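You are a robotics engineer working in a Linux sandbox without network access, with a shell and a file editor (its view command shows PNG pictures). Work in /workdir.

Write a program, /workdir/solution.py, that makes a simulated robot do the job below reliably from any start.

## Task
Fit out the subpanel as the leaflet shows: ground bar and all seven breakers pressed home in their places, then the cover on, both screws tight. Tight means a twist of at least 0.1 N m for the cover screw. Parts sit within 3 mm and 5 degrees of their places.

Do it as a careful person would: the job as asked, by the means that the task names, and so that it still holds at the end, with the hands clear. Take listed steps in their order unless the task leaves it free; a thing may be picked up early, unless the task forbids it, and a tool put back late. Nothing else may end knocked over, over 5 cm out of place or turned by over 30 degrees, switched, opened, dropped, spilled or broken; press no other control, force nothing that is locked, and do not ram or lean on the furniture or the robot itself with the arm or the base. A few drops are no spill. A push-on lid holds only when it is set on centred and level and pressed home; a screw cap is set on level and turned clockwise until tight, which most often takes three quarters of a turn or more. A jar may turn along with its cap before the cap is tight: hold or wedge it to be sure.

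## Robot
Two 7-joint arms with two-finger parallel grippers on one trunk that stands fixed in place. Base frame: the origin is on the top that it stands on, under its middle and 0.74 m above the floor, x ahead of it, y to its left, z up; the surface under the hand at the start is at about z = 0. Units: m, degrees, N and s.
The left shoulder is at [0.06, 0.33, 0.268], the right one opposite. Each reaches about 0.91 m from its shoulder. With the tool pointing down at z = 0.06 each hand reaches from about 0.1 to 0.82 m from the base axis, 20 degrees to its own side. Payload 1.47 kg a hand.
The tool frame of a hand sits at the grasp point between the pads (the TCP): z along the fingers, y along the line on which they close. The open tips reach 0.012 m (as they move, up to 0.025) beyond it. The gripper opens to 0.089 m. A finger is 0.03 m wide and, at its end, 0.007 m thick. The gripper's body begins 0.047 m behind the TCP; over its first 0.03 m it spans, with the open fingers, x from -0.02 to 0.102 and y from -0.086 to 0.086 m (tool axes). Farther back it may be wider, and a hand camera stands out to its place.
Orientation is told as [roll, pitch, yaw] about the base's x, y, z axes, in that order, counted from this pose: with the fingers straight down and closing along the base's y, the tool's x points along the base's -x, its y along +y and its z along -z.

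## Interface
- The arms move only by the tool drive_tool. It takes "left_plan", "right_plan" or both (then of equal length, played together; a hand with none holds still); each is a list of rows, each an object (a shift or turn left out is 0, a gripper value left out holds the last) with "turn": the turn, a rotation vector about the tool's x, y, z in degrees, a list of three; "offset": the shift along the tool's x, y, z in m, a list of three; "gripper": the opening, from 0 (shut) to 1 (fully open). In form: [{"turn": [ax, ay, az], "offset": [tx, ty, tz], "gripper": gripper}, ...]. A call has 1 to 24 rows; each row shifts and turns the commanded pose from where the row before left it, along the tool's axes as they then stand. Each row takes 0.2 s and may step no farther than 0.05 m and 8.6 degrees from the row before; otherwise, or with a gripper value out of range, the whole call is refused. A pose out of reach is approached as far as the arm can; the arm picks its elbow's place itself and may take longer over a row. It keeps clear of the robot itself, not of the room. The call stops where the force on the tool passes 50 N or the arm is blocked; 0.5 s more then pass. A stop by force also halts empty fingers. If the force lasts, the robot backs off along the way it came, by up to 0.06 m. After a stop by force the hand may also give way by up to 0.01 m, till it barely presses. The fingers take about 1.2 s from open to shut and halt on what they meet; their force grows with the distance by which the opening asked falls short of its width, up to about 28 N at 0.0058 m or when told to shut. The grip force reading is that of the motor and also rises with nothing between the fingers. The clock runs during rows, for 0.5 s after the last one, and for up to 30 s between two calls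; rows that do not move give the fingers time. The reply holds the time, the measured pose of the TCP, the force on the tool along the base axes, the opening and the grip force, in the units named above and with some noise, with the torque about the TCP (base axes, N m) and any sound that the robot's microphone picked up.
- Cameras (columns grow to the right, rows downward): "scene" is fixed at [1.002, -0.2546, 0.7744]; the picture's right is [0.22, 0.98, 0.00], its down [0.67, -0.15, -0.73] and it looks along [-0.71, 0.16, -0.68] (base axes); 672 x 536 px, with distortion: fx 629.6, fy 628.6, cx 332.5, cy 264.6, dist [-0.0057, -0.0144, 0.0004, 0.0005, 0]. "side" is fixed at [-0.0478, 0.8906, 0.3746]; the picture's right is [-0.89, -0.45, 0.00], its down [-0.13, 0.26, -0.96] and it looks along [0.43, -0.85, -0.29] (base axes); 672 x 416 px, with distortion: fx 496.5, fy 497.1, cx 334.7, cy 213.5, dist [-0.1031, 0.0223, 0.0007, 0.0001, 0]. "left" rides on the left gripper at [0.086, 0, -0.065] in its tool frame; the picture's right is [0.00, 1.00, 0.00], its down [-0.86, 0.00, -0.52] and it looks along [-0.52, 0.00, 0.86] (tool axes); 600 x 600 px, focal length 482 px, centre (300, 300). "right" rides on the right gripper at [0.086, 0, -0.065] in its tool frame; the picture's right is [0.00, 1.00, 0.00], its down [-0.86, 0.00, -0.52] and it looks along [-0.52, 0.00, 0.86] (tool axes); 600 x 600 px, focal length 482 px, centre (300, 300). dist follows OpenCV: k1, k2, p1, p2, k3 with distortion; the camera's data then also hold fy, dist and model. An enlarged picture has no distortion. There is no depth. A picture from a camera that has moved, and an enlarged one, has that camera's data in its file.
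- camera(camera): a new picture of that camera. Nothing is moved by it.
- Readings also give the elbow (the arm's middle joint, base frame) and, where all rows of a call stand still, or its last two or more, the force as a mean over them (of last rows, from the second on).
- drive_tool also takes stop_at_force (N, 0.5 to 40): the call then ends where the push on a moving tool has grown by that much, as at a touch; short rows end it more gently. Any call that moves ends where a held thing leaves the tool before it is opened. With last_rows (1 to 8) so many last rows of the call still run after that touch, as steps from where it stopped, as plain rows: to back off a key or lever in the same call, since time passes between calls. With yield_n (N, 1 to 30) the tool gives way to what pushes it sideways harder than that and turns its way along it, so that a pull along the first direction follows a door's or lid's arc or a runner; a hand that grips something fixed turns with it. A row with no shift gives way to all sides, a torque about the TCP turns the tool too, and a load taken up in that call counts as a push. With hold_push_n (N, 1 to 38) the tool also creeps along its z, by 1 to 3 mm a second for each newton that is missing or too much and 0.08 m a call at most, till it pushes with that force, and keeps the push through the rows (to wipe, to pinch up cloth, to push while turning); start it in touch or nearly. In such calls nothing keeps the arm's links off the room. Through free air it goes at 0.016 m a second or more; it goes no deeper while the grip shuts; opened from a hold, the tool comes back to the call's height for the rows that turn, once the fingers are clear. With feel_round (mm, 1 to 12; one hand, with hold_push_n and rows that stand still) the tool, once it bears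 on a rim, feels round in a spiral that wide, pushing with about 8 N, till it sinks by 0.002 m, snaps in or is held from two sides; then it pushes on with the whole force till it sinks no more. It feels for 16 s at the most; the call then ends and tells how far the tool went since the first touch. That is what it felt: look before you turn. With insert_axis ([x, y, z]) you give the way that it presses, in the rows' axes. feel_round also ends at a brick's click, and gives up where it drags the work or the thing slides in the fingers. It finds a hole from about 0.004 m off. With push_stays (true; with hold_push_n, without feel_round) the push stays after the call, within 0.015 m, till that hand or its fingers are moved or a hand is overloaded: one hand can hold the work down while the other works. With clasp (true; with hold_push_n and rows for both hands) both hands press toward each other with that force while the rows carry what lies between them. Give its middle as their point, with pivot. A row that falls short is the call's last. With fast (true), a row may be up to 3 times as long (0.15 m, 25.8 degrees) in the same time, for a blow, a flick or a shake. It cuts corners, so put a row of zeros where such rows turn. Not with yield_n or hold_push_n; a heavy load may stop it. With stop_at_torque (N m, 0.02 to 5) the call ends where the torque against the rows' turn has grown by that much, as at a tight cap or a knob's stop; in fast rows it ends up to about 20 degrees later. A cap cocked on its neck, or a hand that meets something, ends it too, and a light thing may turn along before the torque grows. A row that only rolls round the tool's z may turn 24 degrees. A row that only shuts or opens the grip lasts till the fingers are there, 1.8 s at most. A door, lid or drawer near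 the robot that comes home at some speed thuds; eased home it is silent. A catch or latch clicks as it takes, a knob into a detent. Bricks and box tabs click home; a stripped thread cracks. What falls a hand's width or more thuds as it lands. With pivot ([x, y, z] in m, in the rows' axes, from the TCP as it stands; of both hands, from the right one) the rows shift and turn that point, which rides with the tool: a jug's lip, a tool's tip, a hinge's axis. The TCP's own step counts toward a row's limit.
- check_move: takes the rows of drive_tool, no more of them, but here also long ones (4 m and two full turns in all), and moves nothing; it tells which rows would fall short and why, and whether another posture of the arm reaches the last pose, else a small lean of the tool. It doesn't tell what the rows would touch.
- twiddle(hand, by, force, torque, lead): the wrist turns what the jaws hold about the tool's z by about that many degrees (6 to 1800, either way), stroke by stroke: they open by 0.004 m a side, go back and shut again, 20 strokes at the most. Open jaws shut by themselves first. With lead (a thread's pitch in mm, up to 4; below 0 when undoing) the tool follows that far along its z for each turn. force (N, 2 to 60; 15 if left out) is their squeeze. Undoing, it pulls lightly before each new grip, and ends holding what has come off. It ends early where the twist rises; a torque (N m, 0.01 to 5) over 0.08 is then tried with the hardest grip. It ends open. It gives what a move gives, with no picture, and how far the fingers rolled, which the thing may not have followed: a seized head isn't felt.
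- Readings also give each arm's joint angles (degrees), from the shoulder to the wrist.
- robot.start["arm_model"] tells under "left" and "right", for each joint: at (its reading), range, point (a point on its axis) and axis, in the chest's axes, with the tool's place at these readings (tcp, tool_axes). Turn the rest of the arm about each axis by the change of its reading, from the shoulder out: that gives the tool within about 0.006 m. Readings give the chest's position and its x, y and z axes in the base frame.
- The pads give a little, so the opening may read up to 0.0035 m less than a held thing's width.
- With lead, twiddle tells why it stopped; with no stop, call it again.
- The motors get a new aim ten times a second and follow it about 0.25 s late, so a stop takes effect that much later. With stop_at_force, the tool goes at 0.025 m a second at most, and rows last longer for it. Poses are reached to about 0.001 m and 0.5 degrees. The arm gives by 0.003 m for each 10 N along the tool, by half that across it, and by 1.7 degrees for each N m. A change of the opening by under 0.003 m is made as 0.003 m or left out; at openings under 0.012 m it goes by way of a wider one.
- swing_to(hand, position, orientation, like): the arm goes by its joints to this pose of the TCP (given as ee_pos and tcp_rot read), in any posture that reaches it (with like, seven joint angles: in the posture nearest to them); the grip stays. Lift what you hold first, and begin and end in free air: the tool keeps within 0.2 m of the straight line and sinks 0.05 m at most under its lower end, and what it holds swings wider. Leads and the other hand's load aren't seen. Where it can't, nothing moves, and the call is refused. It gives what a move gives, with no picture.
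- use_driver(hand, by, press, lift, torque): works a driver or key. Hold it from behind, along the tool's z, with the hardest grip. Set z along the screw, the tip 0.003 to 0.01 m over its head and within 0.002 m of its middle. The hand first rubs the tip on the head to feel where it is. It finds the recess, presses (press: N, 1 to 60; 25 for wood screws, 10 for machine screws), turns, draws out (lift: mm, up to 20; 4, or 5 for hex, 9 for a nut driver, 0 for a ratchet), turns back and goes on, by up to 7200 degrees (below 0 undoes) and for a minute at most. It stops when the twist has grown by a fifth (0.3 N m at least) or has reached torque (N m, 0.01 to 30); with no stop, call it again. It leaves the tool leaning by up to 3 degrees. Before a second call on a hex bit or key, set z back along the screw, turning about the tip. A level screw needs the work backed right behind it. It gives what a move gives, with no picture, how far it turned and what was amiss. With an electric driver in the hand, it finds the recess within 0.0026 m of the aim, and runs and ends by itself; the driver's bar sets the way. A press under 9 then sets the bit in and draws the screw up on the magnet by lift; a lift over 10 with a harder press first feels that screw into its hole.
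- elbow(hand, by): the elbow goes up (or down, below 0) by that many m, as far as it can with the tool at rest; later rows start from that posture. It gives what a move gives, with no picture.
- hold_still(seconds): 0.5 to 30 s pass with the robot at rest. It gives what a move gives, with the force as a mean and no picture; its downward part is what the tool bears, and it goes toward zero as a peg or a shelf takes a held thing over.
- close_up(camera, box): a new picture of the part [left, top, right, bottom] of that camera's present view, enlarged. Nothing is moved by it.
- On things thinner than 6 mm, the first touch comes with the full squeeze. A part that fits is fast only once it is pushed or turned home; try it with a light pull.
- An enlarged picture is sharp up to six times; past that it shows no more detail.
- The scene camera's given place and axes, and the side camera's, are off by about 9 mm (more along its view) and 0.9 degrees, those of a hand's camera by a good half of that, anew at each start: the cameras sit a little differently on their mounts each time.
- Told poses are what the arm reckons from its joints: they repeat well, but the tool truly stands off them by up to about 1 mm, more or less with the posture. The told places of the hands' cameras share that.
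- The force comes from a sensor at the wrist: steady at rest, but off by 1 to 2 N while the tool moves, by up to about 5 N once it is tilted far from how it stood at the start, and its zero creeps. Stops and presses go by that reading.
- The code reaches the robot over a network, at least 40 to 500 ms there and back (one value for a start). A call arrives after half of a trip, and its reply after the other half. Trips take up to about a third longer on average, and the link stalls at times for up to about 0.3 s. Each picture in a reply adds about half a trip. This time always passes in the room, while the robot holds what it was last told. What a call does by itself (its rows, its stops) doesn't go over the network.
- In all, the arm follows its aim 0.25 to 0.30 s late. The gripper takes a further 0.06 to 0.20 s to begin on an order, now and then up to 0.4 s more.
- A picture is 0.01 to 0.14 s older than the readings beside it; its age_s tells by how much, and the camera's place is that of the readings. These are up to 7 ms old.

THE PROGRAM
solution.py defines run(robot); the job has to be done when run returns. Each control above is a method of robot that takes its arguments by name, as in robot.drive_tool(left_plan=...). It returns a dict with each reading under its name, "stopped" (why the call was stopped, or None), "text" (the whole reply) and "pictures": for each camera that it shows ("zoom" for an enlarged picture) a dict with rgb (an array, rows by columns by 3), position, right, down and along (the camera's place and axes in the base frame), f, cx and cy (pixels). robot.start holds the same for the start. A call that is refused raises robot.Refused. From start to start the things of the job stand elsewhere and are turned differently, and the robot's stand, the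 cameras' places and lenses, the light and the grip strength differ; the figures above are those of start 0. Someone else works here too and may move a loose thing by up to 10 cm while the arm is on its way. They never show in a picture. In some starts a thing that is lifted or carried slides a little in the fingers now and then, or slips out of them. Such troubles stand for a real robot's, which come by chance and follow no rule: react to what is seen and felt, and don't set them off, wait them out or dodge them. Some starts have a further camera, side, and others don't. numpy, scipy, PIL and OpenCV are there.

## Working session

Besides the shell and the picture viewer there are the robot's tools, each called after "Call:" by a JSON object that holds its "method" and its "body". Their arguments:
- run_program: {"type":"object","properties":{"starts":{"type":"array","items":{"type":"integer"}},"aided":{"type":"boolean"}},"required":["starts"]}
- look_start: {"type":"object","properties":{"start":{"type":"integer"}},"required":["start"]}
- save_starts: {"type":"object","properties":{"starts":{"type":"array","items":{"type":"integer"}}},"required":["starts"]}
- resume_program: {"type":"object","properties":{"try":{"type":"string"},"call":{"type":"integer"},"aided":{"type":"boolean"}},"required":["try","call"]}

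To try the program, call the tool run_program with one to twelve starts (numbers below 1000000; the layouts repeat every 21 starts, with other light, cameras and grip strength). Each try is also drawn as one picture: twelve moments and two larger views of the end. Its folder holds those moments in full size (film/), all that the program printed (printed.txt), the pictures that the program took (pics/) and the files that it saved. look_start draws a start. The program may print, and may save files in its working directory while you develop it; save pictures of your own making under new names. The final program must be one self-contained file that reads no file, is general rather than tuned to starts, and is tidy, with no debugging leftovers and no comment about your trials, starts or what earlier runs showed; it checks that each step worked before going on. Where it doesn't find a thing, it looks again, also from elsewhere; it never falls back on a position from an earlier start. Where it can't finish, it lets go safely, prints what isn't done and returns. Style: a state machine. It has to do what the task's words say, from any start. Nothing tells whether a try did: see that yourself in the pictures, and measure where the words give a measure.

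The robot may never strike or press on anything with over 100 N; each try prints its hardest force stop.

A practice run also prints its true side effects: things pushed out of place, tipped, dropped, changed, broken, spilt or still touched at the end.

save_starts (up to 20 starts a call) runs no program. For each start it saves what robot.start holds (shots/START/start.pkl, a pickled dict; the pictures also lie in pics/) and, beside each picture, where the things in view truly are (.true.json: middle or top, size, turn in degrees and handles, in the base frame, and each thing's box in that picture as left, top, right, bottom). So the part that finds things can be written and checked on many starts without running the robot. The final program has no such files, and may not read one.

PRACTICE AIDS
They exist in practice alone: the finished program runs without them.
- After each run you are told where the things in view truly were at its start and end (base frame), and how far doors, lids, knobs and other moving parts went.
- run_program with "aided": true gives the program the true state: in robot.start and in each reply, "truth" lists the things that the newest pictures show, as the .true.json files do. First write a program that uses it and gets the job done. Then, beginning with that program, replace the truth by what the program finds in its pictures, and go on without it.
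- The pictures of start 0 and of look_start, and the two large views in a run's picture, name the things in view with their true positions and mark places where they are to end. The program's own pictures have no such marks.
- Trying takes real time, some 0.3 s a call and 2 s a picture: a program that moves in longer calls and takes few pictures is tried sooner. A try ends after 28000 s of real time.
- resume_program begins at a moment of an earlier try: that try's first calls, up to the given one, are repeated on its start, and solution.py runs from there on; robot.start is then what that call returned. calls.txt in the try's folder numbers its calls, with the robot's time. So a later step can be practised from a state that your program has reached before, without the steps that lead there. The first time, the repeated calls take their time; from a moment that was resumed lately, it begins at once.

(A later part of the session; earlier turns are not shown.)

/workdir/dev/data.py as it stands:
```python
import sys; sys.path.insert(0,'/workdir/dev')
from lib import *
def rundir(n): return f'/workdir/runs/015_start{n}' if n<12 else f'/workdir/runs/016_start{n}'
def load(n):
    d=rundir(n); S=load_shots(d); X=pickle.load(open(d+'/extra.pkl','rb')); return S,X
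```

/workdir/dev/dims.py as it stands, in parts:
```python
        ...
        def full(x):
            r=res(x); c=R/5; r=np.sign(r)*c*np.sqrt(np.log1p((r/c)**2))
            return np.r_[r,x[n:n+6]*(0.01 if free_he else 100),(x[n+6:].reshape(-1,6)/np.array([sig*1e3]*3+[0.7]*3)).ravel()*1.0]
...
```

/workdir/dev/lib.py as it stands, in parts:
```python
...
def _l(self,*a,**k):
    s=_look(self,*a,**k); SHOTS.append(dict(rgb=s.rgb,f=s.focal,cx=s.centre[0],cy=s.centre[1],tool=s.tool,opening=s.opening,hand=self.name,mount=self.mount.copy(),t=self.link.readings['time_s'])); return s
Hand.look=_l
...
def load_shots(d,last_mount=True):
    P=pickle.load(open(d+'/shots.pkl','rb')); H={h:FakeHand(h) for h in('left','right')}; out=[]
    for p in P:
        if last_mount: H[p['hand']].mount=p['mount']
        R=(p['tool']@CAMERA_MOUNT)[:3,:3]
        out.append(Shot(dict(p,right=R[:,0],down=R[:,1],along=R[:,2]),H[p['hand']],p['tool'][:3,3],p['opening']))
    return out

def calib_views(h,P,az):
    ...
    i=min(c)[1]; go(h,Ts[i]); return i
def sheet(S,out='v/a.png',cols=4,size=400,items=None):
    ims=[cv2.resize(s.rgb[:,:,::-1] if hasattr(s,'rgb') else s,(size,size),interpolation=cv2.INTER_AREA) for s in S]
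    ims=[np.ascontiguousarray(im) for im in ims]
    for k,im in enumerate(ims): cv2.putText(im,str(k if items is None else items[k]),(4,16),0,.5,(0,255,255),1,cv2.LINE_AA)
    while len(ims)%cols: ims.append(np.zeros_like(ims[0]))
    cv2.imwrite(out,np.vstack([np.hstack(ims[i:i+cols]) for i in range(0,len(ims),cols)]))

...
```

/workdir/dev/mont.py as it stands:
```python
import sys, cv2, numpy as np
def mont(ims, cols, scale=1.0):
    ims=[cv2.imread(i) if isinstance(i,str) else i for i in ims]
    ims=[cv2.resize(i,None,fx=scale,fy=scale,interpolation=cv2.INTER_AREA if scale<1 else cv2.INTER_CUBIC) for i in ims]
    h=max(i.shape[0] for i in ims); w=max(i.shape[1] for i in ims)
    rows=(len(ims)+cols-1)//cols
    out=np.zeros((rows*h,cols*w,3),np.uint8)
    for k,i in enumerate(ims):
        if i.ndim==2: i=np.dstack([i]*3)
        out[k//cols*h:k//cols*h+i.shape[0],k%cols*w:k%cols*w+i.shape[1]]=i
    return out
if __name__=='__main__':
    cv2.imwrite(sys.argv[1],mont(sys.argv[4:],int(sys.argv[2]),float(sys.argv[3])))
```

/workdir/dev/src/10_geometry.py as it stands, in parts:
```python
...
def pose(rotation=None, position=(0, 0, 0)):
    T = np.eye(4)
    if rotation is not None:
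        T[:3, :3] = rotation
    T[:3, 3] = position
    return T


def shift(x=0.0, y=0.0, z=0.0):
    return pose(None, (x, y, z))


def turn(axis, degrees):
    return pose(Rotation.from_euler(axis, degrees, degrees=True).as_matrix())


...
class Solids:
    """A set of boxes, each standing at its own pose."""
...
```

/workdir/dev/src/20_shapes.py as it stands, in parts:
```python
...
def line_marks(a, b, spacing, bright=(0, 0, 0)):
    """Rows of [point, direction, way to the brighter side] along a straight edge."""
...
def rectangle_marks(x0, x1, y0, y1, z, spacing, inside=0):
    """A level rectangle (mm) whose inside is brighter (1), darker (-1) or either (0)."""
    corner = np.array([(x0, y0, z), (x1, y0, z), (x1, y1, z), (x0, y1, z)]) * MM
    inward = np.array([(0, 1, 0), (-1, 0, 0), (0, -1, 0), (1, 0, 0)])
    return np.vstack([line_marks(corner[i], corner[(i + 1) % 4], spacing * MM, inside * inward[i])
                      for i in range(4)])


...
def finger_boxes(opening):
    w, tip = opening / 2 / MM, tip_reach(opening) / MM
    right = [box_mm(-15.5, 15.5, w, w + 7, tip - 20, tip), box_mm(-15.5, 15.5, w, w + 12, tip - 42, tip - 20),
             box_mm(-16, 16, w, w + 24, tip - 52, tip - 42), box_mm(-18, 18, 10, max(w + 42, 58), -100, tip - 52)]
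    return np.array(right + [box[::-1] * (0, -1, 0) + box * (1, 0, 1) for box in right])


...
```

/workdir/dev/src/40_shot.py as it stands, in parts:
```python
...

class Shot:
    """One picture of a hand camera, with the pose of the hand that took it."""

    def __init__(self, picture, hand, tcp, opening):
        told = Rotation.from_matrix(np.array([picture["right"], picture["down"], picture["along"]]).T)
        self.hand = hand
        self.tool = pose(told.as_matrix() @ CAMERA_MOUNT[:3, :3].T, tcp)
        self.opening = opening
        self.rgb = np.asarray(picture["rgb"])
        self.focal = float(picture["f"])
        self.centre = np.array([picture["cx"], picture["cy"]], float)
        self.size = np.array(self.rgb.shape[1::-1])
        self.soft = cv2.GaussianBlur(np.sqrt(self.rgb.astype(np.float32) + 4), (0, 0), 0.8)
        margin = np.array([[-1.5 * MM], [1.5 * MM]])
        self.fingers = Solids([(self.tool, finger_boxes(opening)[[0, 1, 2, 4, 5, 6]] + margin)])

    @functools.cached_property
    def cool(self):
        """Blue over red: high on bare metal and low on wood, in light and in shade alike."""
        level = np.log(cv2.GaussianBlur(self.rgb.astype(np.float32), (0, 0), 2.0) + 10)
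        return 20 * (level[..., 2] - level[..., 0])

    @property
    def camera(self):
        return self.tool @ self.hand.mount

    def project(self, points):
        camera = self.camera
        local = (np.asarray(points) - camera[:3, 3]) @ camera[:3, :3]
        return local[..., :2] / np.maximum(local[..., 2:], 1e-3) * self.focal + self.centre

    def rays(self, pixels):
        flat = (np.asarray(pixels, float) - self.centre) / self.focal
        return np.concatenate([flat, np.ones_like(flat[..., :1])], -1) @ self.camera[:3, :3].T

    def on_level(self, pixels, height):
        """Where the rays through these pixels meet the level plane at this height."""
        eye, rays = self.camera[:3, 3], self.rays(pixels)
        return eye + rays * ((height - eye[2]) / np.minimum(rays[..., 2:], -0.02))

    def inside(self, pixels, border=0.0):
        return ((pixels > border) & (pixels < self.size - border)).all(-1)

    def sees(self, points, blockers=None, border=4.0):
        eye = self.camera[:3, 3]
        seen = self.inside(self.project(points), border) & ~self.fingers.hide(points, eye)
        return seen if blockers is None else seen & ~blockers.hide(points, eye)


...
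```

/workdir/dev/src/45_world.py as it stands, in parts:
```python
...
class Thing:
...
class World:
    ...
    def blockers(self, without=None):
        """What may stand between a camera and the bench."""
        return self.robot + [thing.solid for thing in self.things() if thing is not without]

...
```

View /workdir/v/a.png

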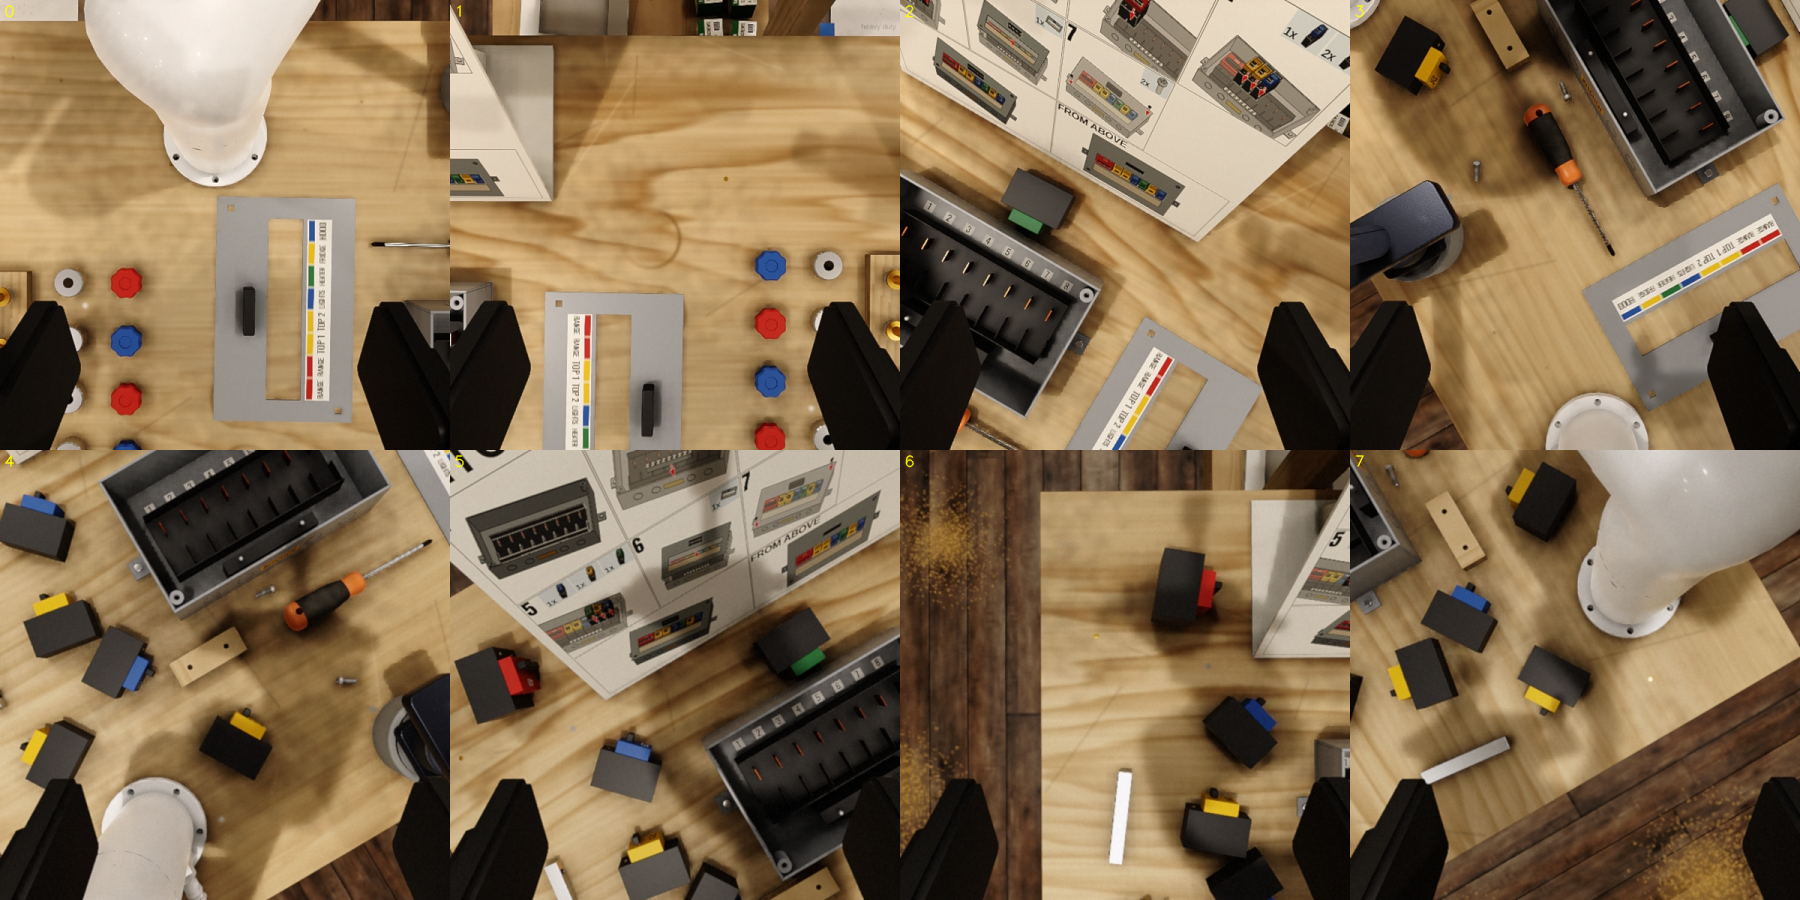

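```bash
cd /workdir && python -c "
import sys; sys.path.insert(0,'dev')
from data import *
out=[]
for n in range(21):
    S,X=load(n); tags=X['tags']
    k=[i for i,t in enumerate(tags) if t[0]=='survey' and abs(t[1][0]-.17)<.01][-1]
    out.append(S[k].rgb[:,:,::-1])
sheet(out,cols=7,size=280)
"
```

```text
(no output)
```

View /workdir/v/a.png

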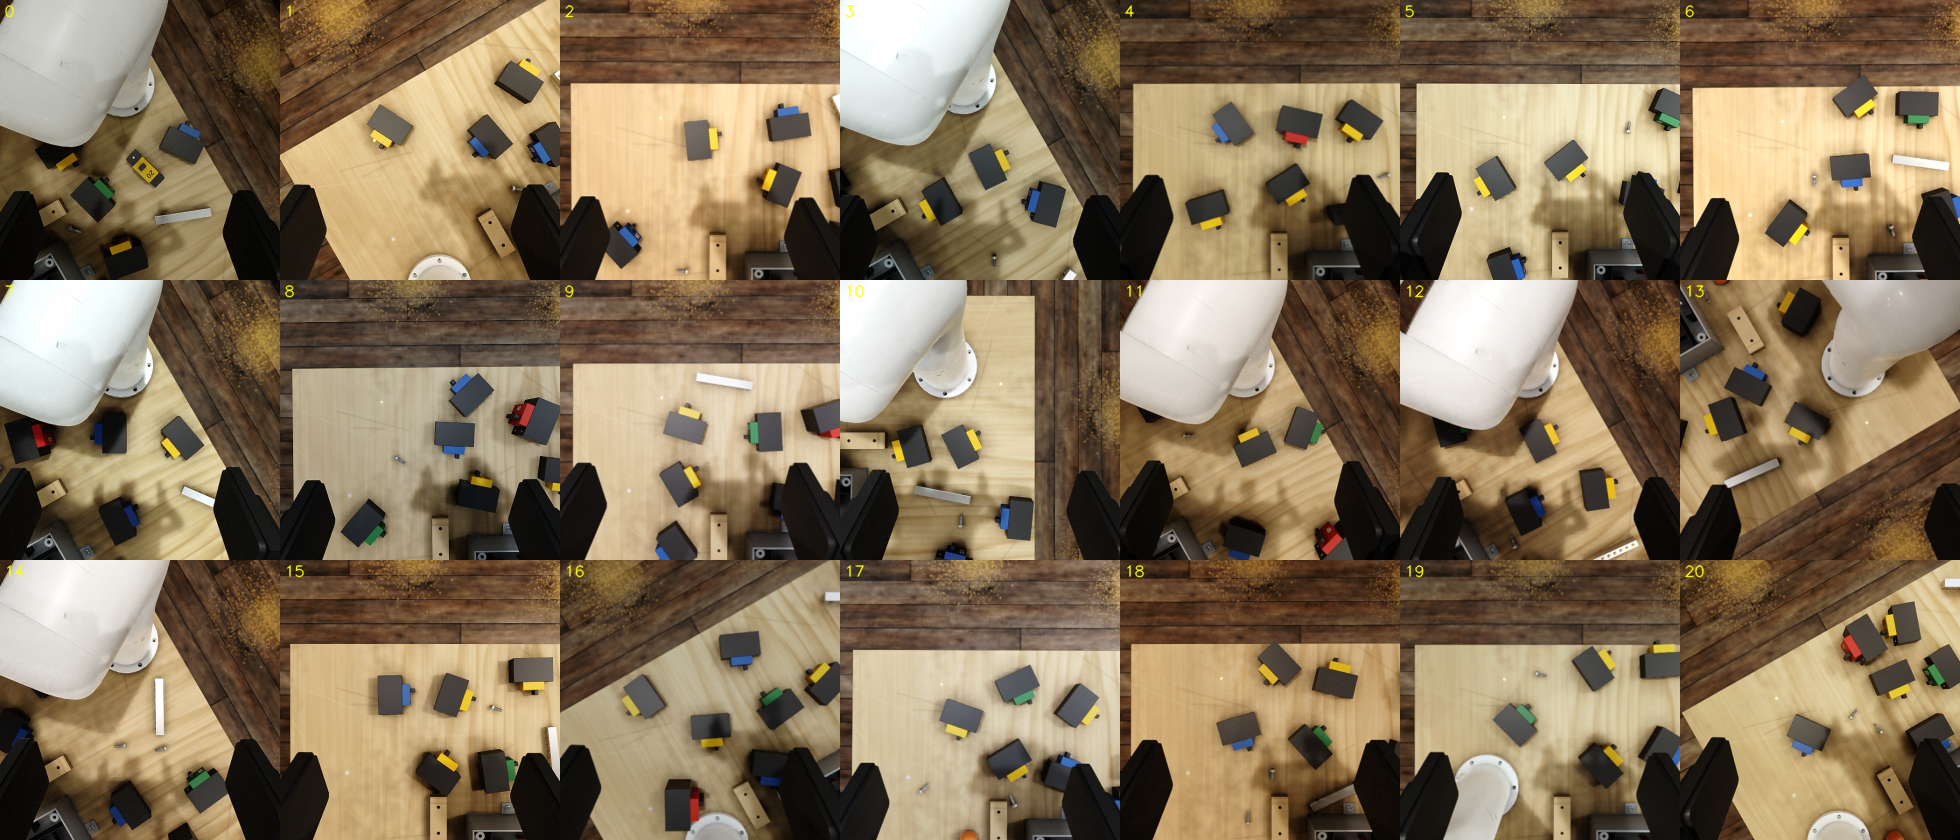

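```bash
cd /workdir && cat > dev/v1.py <<'E'
from data import *
out=[]
for n in [0,6,18,11,3,9]:
    S,X=load(n); tags=X['tags']
    k=[i for i,t in enumerate(tags) if t[0]=='survey' and abs(t[1][0]-.17)<.01][-1]
    s=S[k]; lv=np.log(cv2.GaussianBlur(s.rgb.astype(np.float32),(0,0),1.0)+10)
    cool=lv[...,2]-lv[...,0]; red=lv[...,0]-lv[...,1]
    out.append((s.rgb[:,:,::-1],cv2.applyColorMap(np.clip((cool+1.2)/1.5*255,0,255).astype(np.uint8),cv2.COLORMAP_TURBO)))
sheet([o[0] for o in out[:3]]+[o[1] for o in out[:3]]+[o[0] for o in out[3:]]+[o[1] for o in out[3:]],cols=6,size=330)
# wood statistics per hand
for n in range(21):
    S,X=load(n); r={}
    for s,t in zip(S,X['tags']):
        if t[0] not in('survey',): continue
        lv=np.log(s.rgb[::4,::4].astype(np.float32)+10).reshape(-1,3)
        cool=lv[:,2]-lv[:,0]; m=(cool<-.3)&(lv[:,1]>np.percentile(lv[:,1],50))
        r.setdefault(s.hand.name,[]).append((np.median(cool[m]),np.median(lv[m,0]-lv[m,1]),np.exp(np.median(lv[m,1]))-10))
    print(n,{h[0]:(np.round(np.array(v)[:,0],2).tolist(),np.round(np.median(np.array(v)[:,1]),2),int(np.min(np.array(v)[:,2])),int(np.max(np.array(v)[:,2]))) for h,v in r.items()}.__repr__().replace('np.float32','').replace('0000','')[:0],[(h[0],np.array(v)[:,0].min().round(2),np.array(v)[:,0].max().round(2),np.median(np.array(v)[:,1]).round(2),int(np.min(np.array(v)[:,2])),int(np.max(np.array(v)[:,2]))) for h,v in r.items()].__repr__().replace('np.float32',''))
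E
cd dev && python v1.py 2>&1 | tail -30; ls v 2>/dev/null
```

```text
0  [('r', (-0.42), (-0.36), (0.11), 179, 213), ('l', (-0.48), (-0.43), (0.12), 129, 169)]
1  [('r', (-0.42), (-0.4), (0.12), 183, 193), ('l', (-0.59), (-0.47), (0.15), 161, 188)]
2  [('r', (-0.37), (-0.36), (0.1), 203, 218), ('l', (-0.55), (-0.42), (0.17), 164, 218)]
3  [('r', (-0.37), (-0.33), (0.11), 161, 183), ('l', (-0.39), (-0.34), (0.09), 149, 178)]
4  [('l', (-0.5), (-0.43), (0.13), 140, 167)]
5  [('l', (-0.42), (-0.36), (0.11), 153, 181)]
6  [('r', (-0.51), (-0.5), (0.17), 149, 155), ('l', (-0.52), (-0.43), (0.15), 182, 213)]
7  [('r', (-0.34), (-0.32), (0.03), 175, 204), ('l', (-0.43), (-0.36), (0.09), 161, 194)]
8  [('r', (-0.33), (-0.33), (0.09), 152, 161), ('l', (-0.4), (-0.32), (0.11), 115, 147)]
9  [('r', (-0.48), (-0.47), (0.2), 168, 171), ('l', (-0.39), (-0.33), (0.13), 158, 181)]
10  [('r', (-0.43), (-0.38), (0.13), 157, 175), ('l', (-0.43), (-0.35), (0.11), 153, 179)]
11  [('r', (-0.5), (-0.38), (0.09), 218, 240), ('l', (-0.53), (-0.48), (0.17), 149, 171)]
12  [('r', (-0.49), (-0.45), (0.17), 170, 178), ('l', (-0.5), (-0.43), (0.16), 146, 164)]
13  [('r', (-0.56), (-0.52), (0.19), 147, 163), ('l', (-0.52), (-0.51), (0.17), 146, 150)]
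14  [('r', (-0.6), (-0.57), (0.24), 170, 190), ('l', (-0.47), (-0.43), (0.15), 150, 170)]
15  [('l', (-0.54), (-0.45), (0.15), 163, 181)]
16  [('r', (-0.48), (-0.46), (0.17), 177, 182), ('l', (-0.42), (-0.36), (0.11), 145, 166)]
17  [('l', (-0.37), (-0.32), (0.12), 143, 178)]
18  [('l', (-0.61), (-0.54), (0.2), 143, 161)]
19  [('r', (-0.48), (-0.44), (0.16), 182, 195), ('l', (-0.42), (-0.37), (0.11), 141, 175)]
20  [('r', (-0.53), (-0.51), (0.17), 178, 183), ('l', (-0.56), (-0.45), (0.13), 155, 194)]
```

```bash
cd /workdir && ls dev/v 2>/dev/null; sed -i "s#out='v/a.png'#out='/workdir/v/a.png'#" dev/lib.py && cd dev && python v1.py >/dev/null 2>&1; ls -la /workdir/v/a.png
```

```text
-rw-r--r-- 1 agent agent 2107204 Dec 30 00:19 /workdir/v/a.png
```

View /workdir/v/a.png

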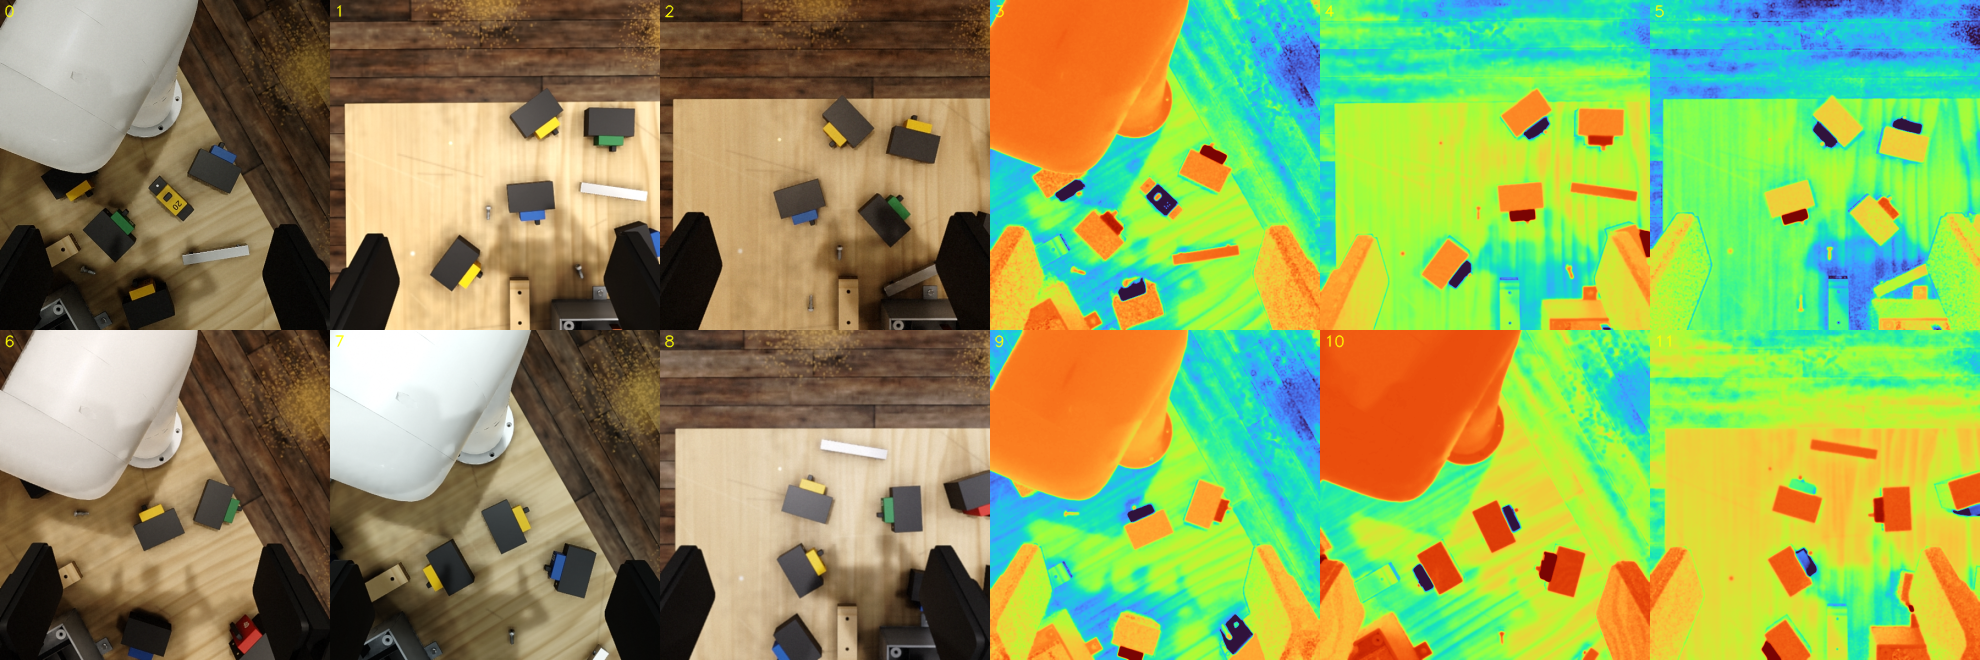

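```bash
cd /workdir && python - <<'E'
import re
p='dev/src/40_shot.py'; s=open(p).read()
old=s[s.index('class Shot:'):s.index('    @property\n    def camera')]
new='''class Shot:
    """One picture of a hand camera, with the pose of the hand that took it."""

    def __init__(self, picture, hand, tcp, opening, arms=()):
        told = Rotation.from_matrix(np.array([picture["right"], picture["down"], picture["along"]]).T)
        self.hand = hand
        self.tool = pose(told.as_matrix() @ CAMERA_MOUNT[:3, :3].T, tcp)
        self.rgb = np.asarray(picture["rgb"])
        self.focal = float(picture["f"])
        self.centre = np.array([picture["cx"], picture["cy"]], float)
        self.size = np.array(self.rgb.shape[1::-1])
        margin = np.array([[-1.5 * MM], [1.5 * MM]])
        self.robot = Solids([(self.tool, finger_boxes(opening)[[0, 1, 2, 4, 5, 6]] + margin), *arms])

    @functools.cached_property
    def soft(self):
        return blurred(np.sqrt(self.rgb.astype(np.float32) + 4), 0.8)

    @functools.cached_property
    def level(self):
        return np.log(blurred(self.rgb.astype(np.float32), 1.0) + 10)

    @functools.cached_property
    def cool(self):
        """Blue over red: high on grey things and low on wood, in light and in shade alike."""
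        return self.level[..., 2] - self.level[..., 0]

    @functools.cached_property
    def inky(self):
        """High on dark plastic. Shade makes wood darker but also warmer, which cancels here."""
        return 2 * self.cool - self.level[..., 1]

'''
s=s.replace(old,new).replace('self.fingers.hide','self.robot.hide')
s=s.replace('''class Shot:''','''def blurred(image, sigma):
    return cv2.GaussianBlur(image, (0, 0), sigma)


class Shot:''',1)
open(p,'w').write(s)
p='dev/lib.py'; s=open(p).read()
s=s.replace("opening=s.opening","opening=self.opening,robot=(s.robot.axes,s.robot.centre,s.robot.half)")
s=s.replace("""p['tool'][:3,3],p['opening']))
""","""p['tool'][:3,3],p['opening']))
        if 'robot' in p: out[-1].robot.axes,out[-1].robot.centre,out[-1].robot.half=p['robot']
""")
open(p,'w').write(s)
E
cat > dev/src/42_search.py <<'E'
# ------------------------------------------------------------------------------------------------
# Searching pictures for things
# ------------------------------------------------------------------------------------------------

class TopView:
    """A level grid over an area ([low, high] in x and y), onto which pictures are laid."""

    def __init__(self, area, height, cell):
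        self.origin, self.cell = np.r_[area[0], height], cell
        self.size = tuple(np.ceil((np.asarray(area[1]) - area[0]) / cell).astype(int).tolist())

    def points(self, columns, rows):
        return self.origin + self.cell * np.stack([columns, rows, 0 * rows], -1)

    def lay(self, shot, image, blockers):
        """The image on the grid, and where on it the level itself is in view."""
        camera = shot.camera
        lens = np.array([[shot.focal, 0, shot.centre[0] - 0.5], [0, shot.focal, shot.centre[1] - 0.5], [0, 0, 1]])
        grid = np.array([(self.cell, 0, 0), (0, self.cell, 0), self.origin - camera[:3, 3]]).T
        image = blurred(image, 0.4 * self.cell * shot.focal / max(camera[2, 3] - self.origin[2], 0.1))
        laid = cv2.warpPerspective(image, lens @ camera[:3, :3].T @ grid, self.size,
                                   flags=cv2.INTER_LINEAR | cv2.WARP_INVERSE_MAP, borderMode=cv2.BORDER_REPLICATE)
        stride = max(4 * MM / self.cell, 1.0)
        probes = self.points(*np.meshgrid(*(np.linspace(0, n - 1, int(n / stride)) for n in self.size)))
        seen = shot.inside(shot.project(probes), 4)
        seen[seen] = shot.sees(probes[seen], blockers)
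        return laid, cv2.resize(seen.astype(np.float32), self.size) > 0.9


def screw_outline():
    corner = np.array([(-12, -2.8), (8, -2.8), (7.5, -5.5), (12, -5.5), (12, 5.5), (7.5, 5.5), (8, 2.8), (-12, 2.8)])
    corner = np.c_[corner, np.full(8, 4.5)] * MM
    return np.vstack([line_marks(a, b, 1.5 * MM, np.cross((0, 0, 1), b - a) / np.linalg.norm(b - a))
                      for a, b in zip(corner, np.roll(corner, -1, 0))])


# For each kind: the grid's cell, the turns to try, and the level edges with the way to their cooler side.
OUTLINES = {
    "panel": (5 * MM, range(0, 180, 3), rectangle_marks(-82, 82, -135, 135, 58, 10, 1)),
    "leaflet": (5 * MM, range(-30, 31, 1), line_marks((0, -0.21, 0), (0, 0.21, 0), 8 * MM, (1, 0, 0))),
    "cover": (5 * MM, range(0, 180, 3), np.vstack([rectangle_marks(-86, 86, -139, 139, 2, 10, 1),
                                                  rectangle_marks(-21.7, 21.7, -112.5, 112.5, 2, 10, -1)])),
    "bar": (2.5 * MM, range(0, 180, 4), rectangle_marks(-7, 7, -55, 55, 13, 4, 1)),
    "screw": (1.2 * MM, range(0, 360, 15), screw_outline()),
}


def match_outline(kind, shots, area, blockers, count, floor=0.0):
    """The best places, as (score, x, y, yaw), where the pictures show the outline of this kind."""
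    cell, yaws, marks = OUTLINES[kind]
    reach = int(np.linalg.norm(marks[:, :2], axis=1).max() / cell) + 2
    view = TopView(np.asarray(area) + [[-reach * cell], [reach * cell]], floor + marks[0, 2], cell)
    total, views = 0, 0
    for shot in shots:
        laid, seen = view.lay(shot, shot.cool, blockers)
        slope = np.dstack(np.gradient(blurred(laid, 0.7))[::-1])
        total += seen[..., None] * slope / np.sqrt((slope ** 2).sum(-1, keepdims=True) + 0.03 ** 2)
        views += seen[..., None]
    field = (total / np.maximum(views, 1)).astype(np.float32)
    best, best_yaw = -1.0, 0
    for yaw in yaws:
        spin = turn("z", yaw)[:2, :2].T
        columns, rows = np.round(marks[:, :2] @ spin / cell).astype(int).T + reach
        kernel = np.zeros((2 * reach + 1, 2 * reach + 1, 2), np.float32)
        np.add.at(kernel, (rows, columns), marks[:, 6:8] @ spin / len(marks))
        score = cv2.matchTemplate(field, kernel, cv2.TM_CCORR)
        best, best_yaw = np.maximum(score, best), np.where(score > best, yaw, best_yaw)
    found = []
    for _ in range(count):
        row, column = np.unravel_index(best.argmax(), best.shape)
        x, y, _ = view.points(column + reach, row + reach)
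        found.append((float(best[row, column]), x, y, float(best_yaw[row, column])))
        cv2.circle(best, (int(column), int(row)), reach, -1.0, -1)
    return found
E
cat > dev/v2.py <<'E'
from data import *
import time
def truths(X,name): return [t for t in X['truth'].values() if t['name']==name]
def panel_of(n,X):
    py=-.06+{0:0,3:0,7:0,11:0,12:0,14:0,10:.1,13:.1,19:.2,1:.3,16:.3,20:.3,2:.4,6:.4,8:.4,9:.4}.get(n,.5)
    return shift(truths(X,'screw block')[0]['centre'][0]+.137,py,0)
if __name__=='__main__':
  for n in range(21):
    S,X=load(n); P=panel_of(n,X); cal={s.hand.name for s,t in zip(S,X['tags']) if t[0]=='calib'}
    sv=[s for s,t in zip(S,X['tags']) if t[0]=='survey' and s.hand.name in cal]
    W=World([Arm(h,X['start']).shoulder for h in('left','right')])
    area=np.array([[-.02,P[1,3]-.47],[.7,P[1,3]+.52]]); t0=time.process_time(); line=f'{n:2d}'
    for kind,name,cnt in[('panel',None,2),('leaflet','subpanel leaflet',2),('cover','steel cover',2),('bar','ground bar',2),('screw','cover screw',4)]:
        f=match_outline(kind,sv,area,Solids(W.blockers()),cnt)
        if kind=='panel': tr=[P[:2,3]]; W.panel=Thing('panel',P)
        elif kind=='leaflet':
            l=truths(X,name)[0]; T=shift(*l['centre'][:2])@turn('z',l['yaw']+90)@shift(x=-.0965); tr=[T[:2,3]]; W.leaflet=Thing('leaflet',T@turn('y',LEAFLET_LEAN))
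        else: tr=[t['centre'][:2] for t in truths(X,name)]
        line+=f' |{kind[:3]} '+' '.join(f"{s:.2f}"+(lambda d: f'[{d:.0f}]' if d<40 else '')(min(np.hypot(x-a,y-b) for a,b in tr)*1000) for s,x,y,w in f)
    print(line,round(time.process_time()-t0,1),flush=True)
E
cd dev && python v2.py
```

```text
 0 |pan 0.90[0] 0.66 |lea 0.97[2] 0.90 |cov 0.92[2] 0.46 |bar 0.96[1] 0.75 |scr 0.83 0.83 0.80[0] 0.74[1] 4.5
 1 |pan 0.86[0] 0.71 |lea 0.98[6] 0.70 |cov 0.92[8] 0.39 |bar 0.97[1] 0.74 |scr 0.75[0] 0.63 0.61 0.58 4.4
 2 |pan 0.93[0] 0.66 |lea 0.98[6] 0.64 |cov 0.82[3] 0.50 |bar 0.96[1] 0.75 |scr 0.83 0.81 0.81[1] 0.80[1] 3.9
 3 |pan 0.94[0] 0.56 |lea 0.97[3] 0.71 |cov 0.93[5] 0.48 |bar 0.96[0] 0.72 |scr 0.80 0.79 0.74[0] 0.73[1] 4.7
 4 |pan 0.93[0] 0.71 |lea 0.99[2] 0.80 |cov 0.95[3] 0.49 |bar 0.96[1] 0.79 |scr 0.82 0.81 0.81[1] 0.75[1] 4.3
 5 |pan 0.94[0] 0.56 |lea 0.98[6] 0.79 |cov 0.95[4] 0.50 |bar 0.95[1] 0.81 |scr 0.81 0.79 0.76[1] 0.69[2] 4.6
 6 |pan 0.93[0] 0.58 |lea 0.98[4] 0.81 |cov 0.75[4] 0.52 |bar 0.95[2] 0.82 |scr 0.84 0.82 0.79[2] 0.79[1] 4.3
 7 |pan 0.94[0] 0.64 |lea 0.98[3] 0.75 |cov 0.91[2] 0.51 |bar 0.93[2] 0.74 |scr 0.80[1] 0.80 0.79 0.77[1] 5.1
 8 |pan 0.93[0] 0.58 |lea 0.98[2] 0.91 |cov 0.68[3] 0.46 |bar 0.89[2] 0.72 |scr 0.86 0.85 0.75 0.75[2] 4.1
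 9 |pan 0.94[0] 0.52 |lea 0.98[5] 0.83 |cov 0.64[2] 0.49 |bar 0.91[1] 0.73 |scr 0.84[0] 0.82 0.82 0.79[1] 4.0
10 |pan 0.94[0] 0.65 |lea 0.98[2] 0.72 |cov 0.94[5] 0.52 |bar 0.94[2] 0.73 |scr 0.84[0] 0.81 0.81 0.76[0] 4.7
11 |pan 0.93[0] 0.63 |lea 0.99[4] 0.79 |cov 0.92[4] 0.49 |bar 0.97[1] 0.79 |scr 0.83 0.82 0.80[0] 0.77[1] 4.6
12 |pan 0.92[0] 0.59 |lea 0.98[3] 0.77 |cov 0.74[5] 0.47 |bar 0.94[0] 0.67 |scr 0.78[1] 0.78[1] 0.68 0.65 5.0
13 |pan 0.91[0] 0.61 |lea 0.98[3] 0.77 |cov 0.93[1] 0.47 |bar 0.97[2] 0.71 |scr 0.84 0.83[2] 0.81 0.73[1] 5.0
14 |pan 0.92[0] 0.63 |lea 0.97[1] 0.72 |cov 0.97[2] 0.50 |bar 0.96[2] 0.81 |scr 0.86 0.84 0.77[0] 0.73[1] 4.5
15 |pan 0.91[0] 0.58 |lea 0.99[1] 0.84 |cov 0.93[4] 0.52 |bar 0.96[2] 0.79 |scr 0.87[2] 0.83 0.82 0.69 5.0
16 |pan 0.88[0] 0.65 |lea 0.98[6] 0.82 |cov 0.93[3] 0.54 |bar 0.97[1] 0.69 |scr 0.83 0.82[1] 0.79 0.77[2] 5.1
17 |pan 0.92[0] 0.56 |lea 0.97[2] 0.70 |cov 0.95[4] 0.49 |bar 0.94[1] 0.69 |scr 0.81 0.81[1] 0.80 0.71 4.8
18 |pan 0.90[0] 0.62 |lea 0.98[3] 0.83 |cov 0.95[6] 0.44 |bar 0.97[1] 0.77 |scr 0.84[2] 0.81 0.80 0.69 4.3
19 |pan 0.85[5] 0.65 |lea 0.98[2] 0.69 |cov 0.93[1] 0.47 |bar 0.96[1] 0.77 |scr 0.83 0.81 0.77[1] 0.75[1] 4.3
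20 |pan 0.92[0] 0.63 |lea 0.98[3] 0.72 |cov 0.94[2] 0.48 |bar 0.97[1] 0.79 |scr 0.81 0.81 0.68[1] 0.66 4.6
```

```bash
cd /workdir/dev && cat > v3.py <<'E'
from v2 import *
ims=[];lab=[]
for n in [0,1,8,15,17,20]:
    S,X=load(n); P=panel_of(n,X); cal={s.hand.name for s,t in zip(S,X['tags']) if t[0]=='calib'}
    sv=[s for s,t in zip(S,X['tags']) if t[0]=='survey' and s.hand.name in cal]
    W=World([Arm(h,X['start']).shoulder for h in('left','right')]); W.panel=Thing('panel',P)
    l=truths(X,'subpanel leaflet')[0]; W.leaflet=Thing('leaflet',shift(*l['centre'][:2])@turn('z',l['yaw']+90)@shift(x=-.0965)@turn('y',LEAFLET_LEAN))
    area=np.array([[-.02,P[1,3]-.47],[.7,P[1,3]+.52]]); B=Solids(W.blockers())
    f=match_outline('screw',sv,area,B,8)
    for sc,x,y,w in f:
        p=np.array([[x,y,.004]]); c=[s for s in sv if s.sees(p,B,25)[0]] or sv
        s=min(c,key=lambda s:np.linalg.norm(s.project(p)[0]-300)); u=s.project(p)[0]
        ims.append(cv2.getRectSubPix(s.rgb[:,:,::-1].copy(),(70,70),tuple(u))); lab.append(f'{sc:.2f} {x-P[0,3]:.3f},{y-P[1,3]:.3f} v{len(c)}')
    print(n,[np.round(np.array(t['centre'][:2])-P[:2,3],3).tolist() for t in truths(X,'cover screw')])
sheet(ims,cols=8,size=210,items=lab)
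E
python v3.py
```

```text
0 [[0.13, 0.096], [-0.084, 0.167]]
1 [[-0.057, 0.179], [-0.041, -0.183]]
8 [[-0.215, 0.285], [0.053, 0.184]]
15 [[-0.023, 0.342], [0.1, 0.052]]
17 [[-0.109, 0.171], [-0.283, 0.196]]
20 [[-0.133, 0.298], [-0.104, 0.249]]
```

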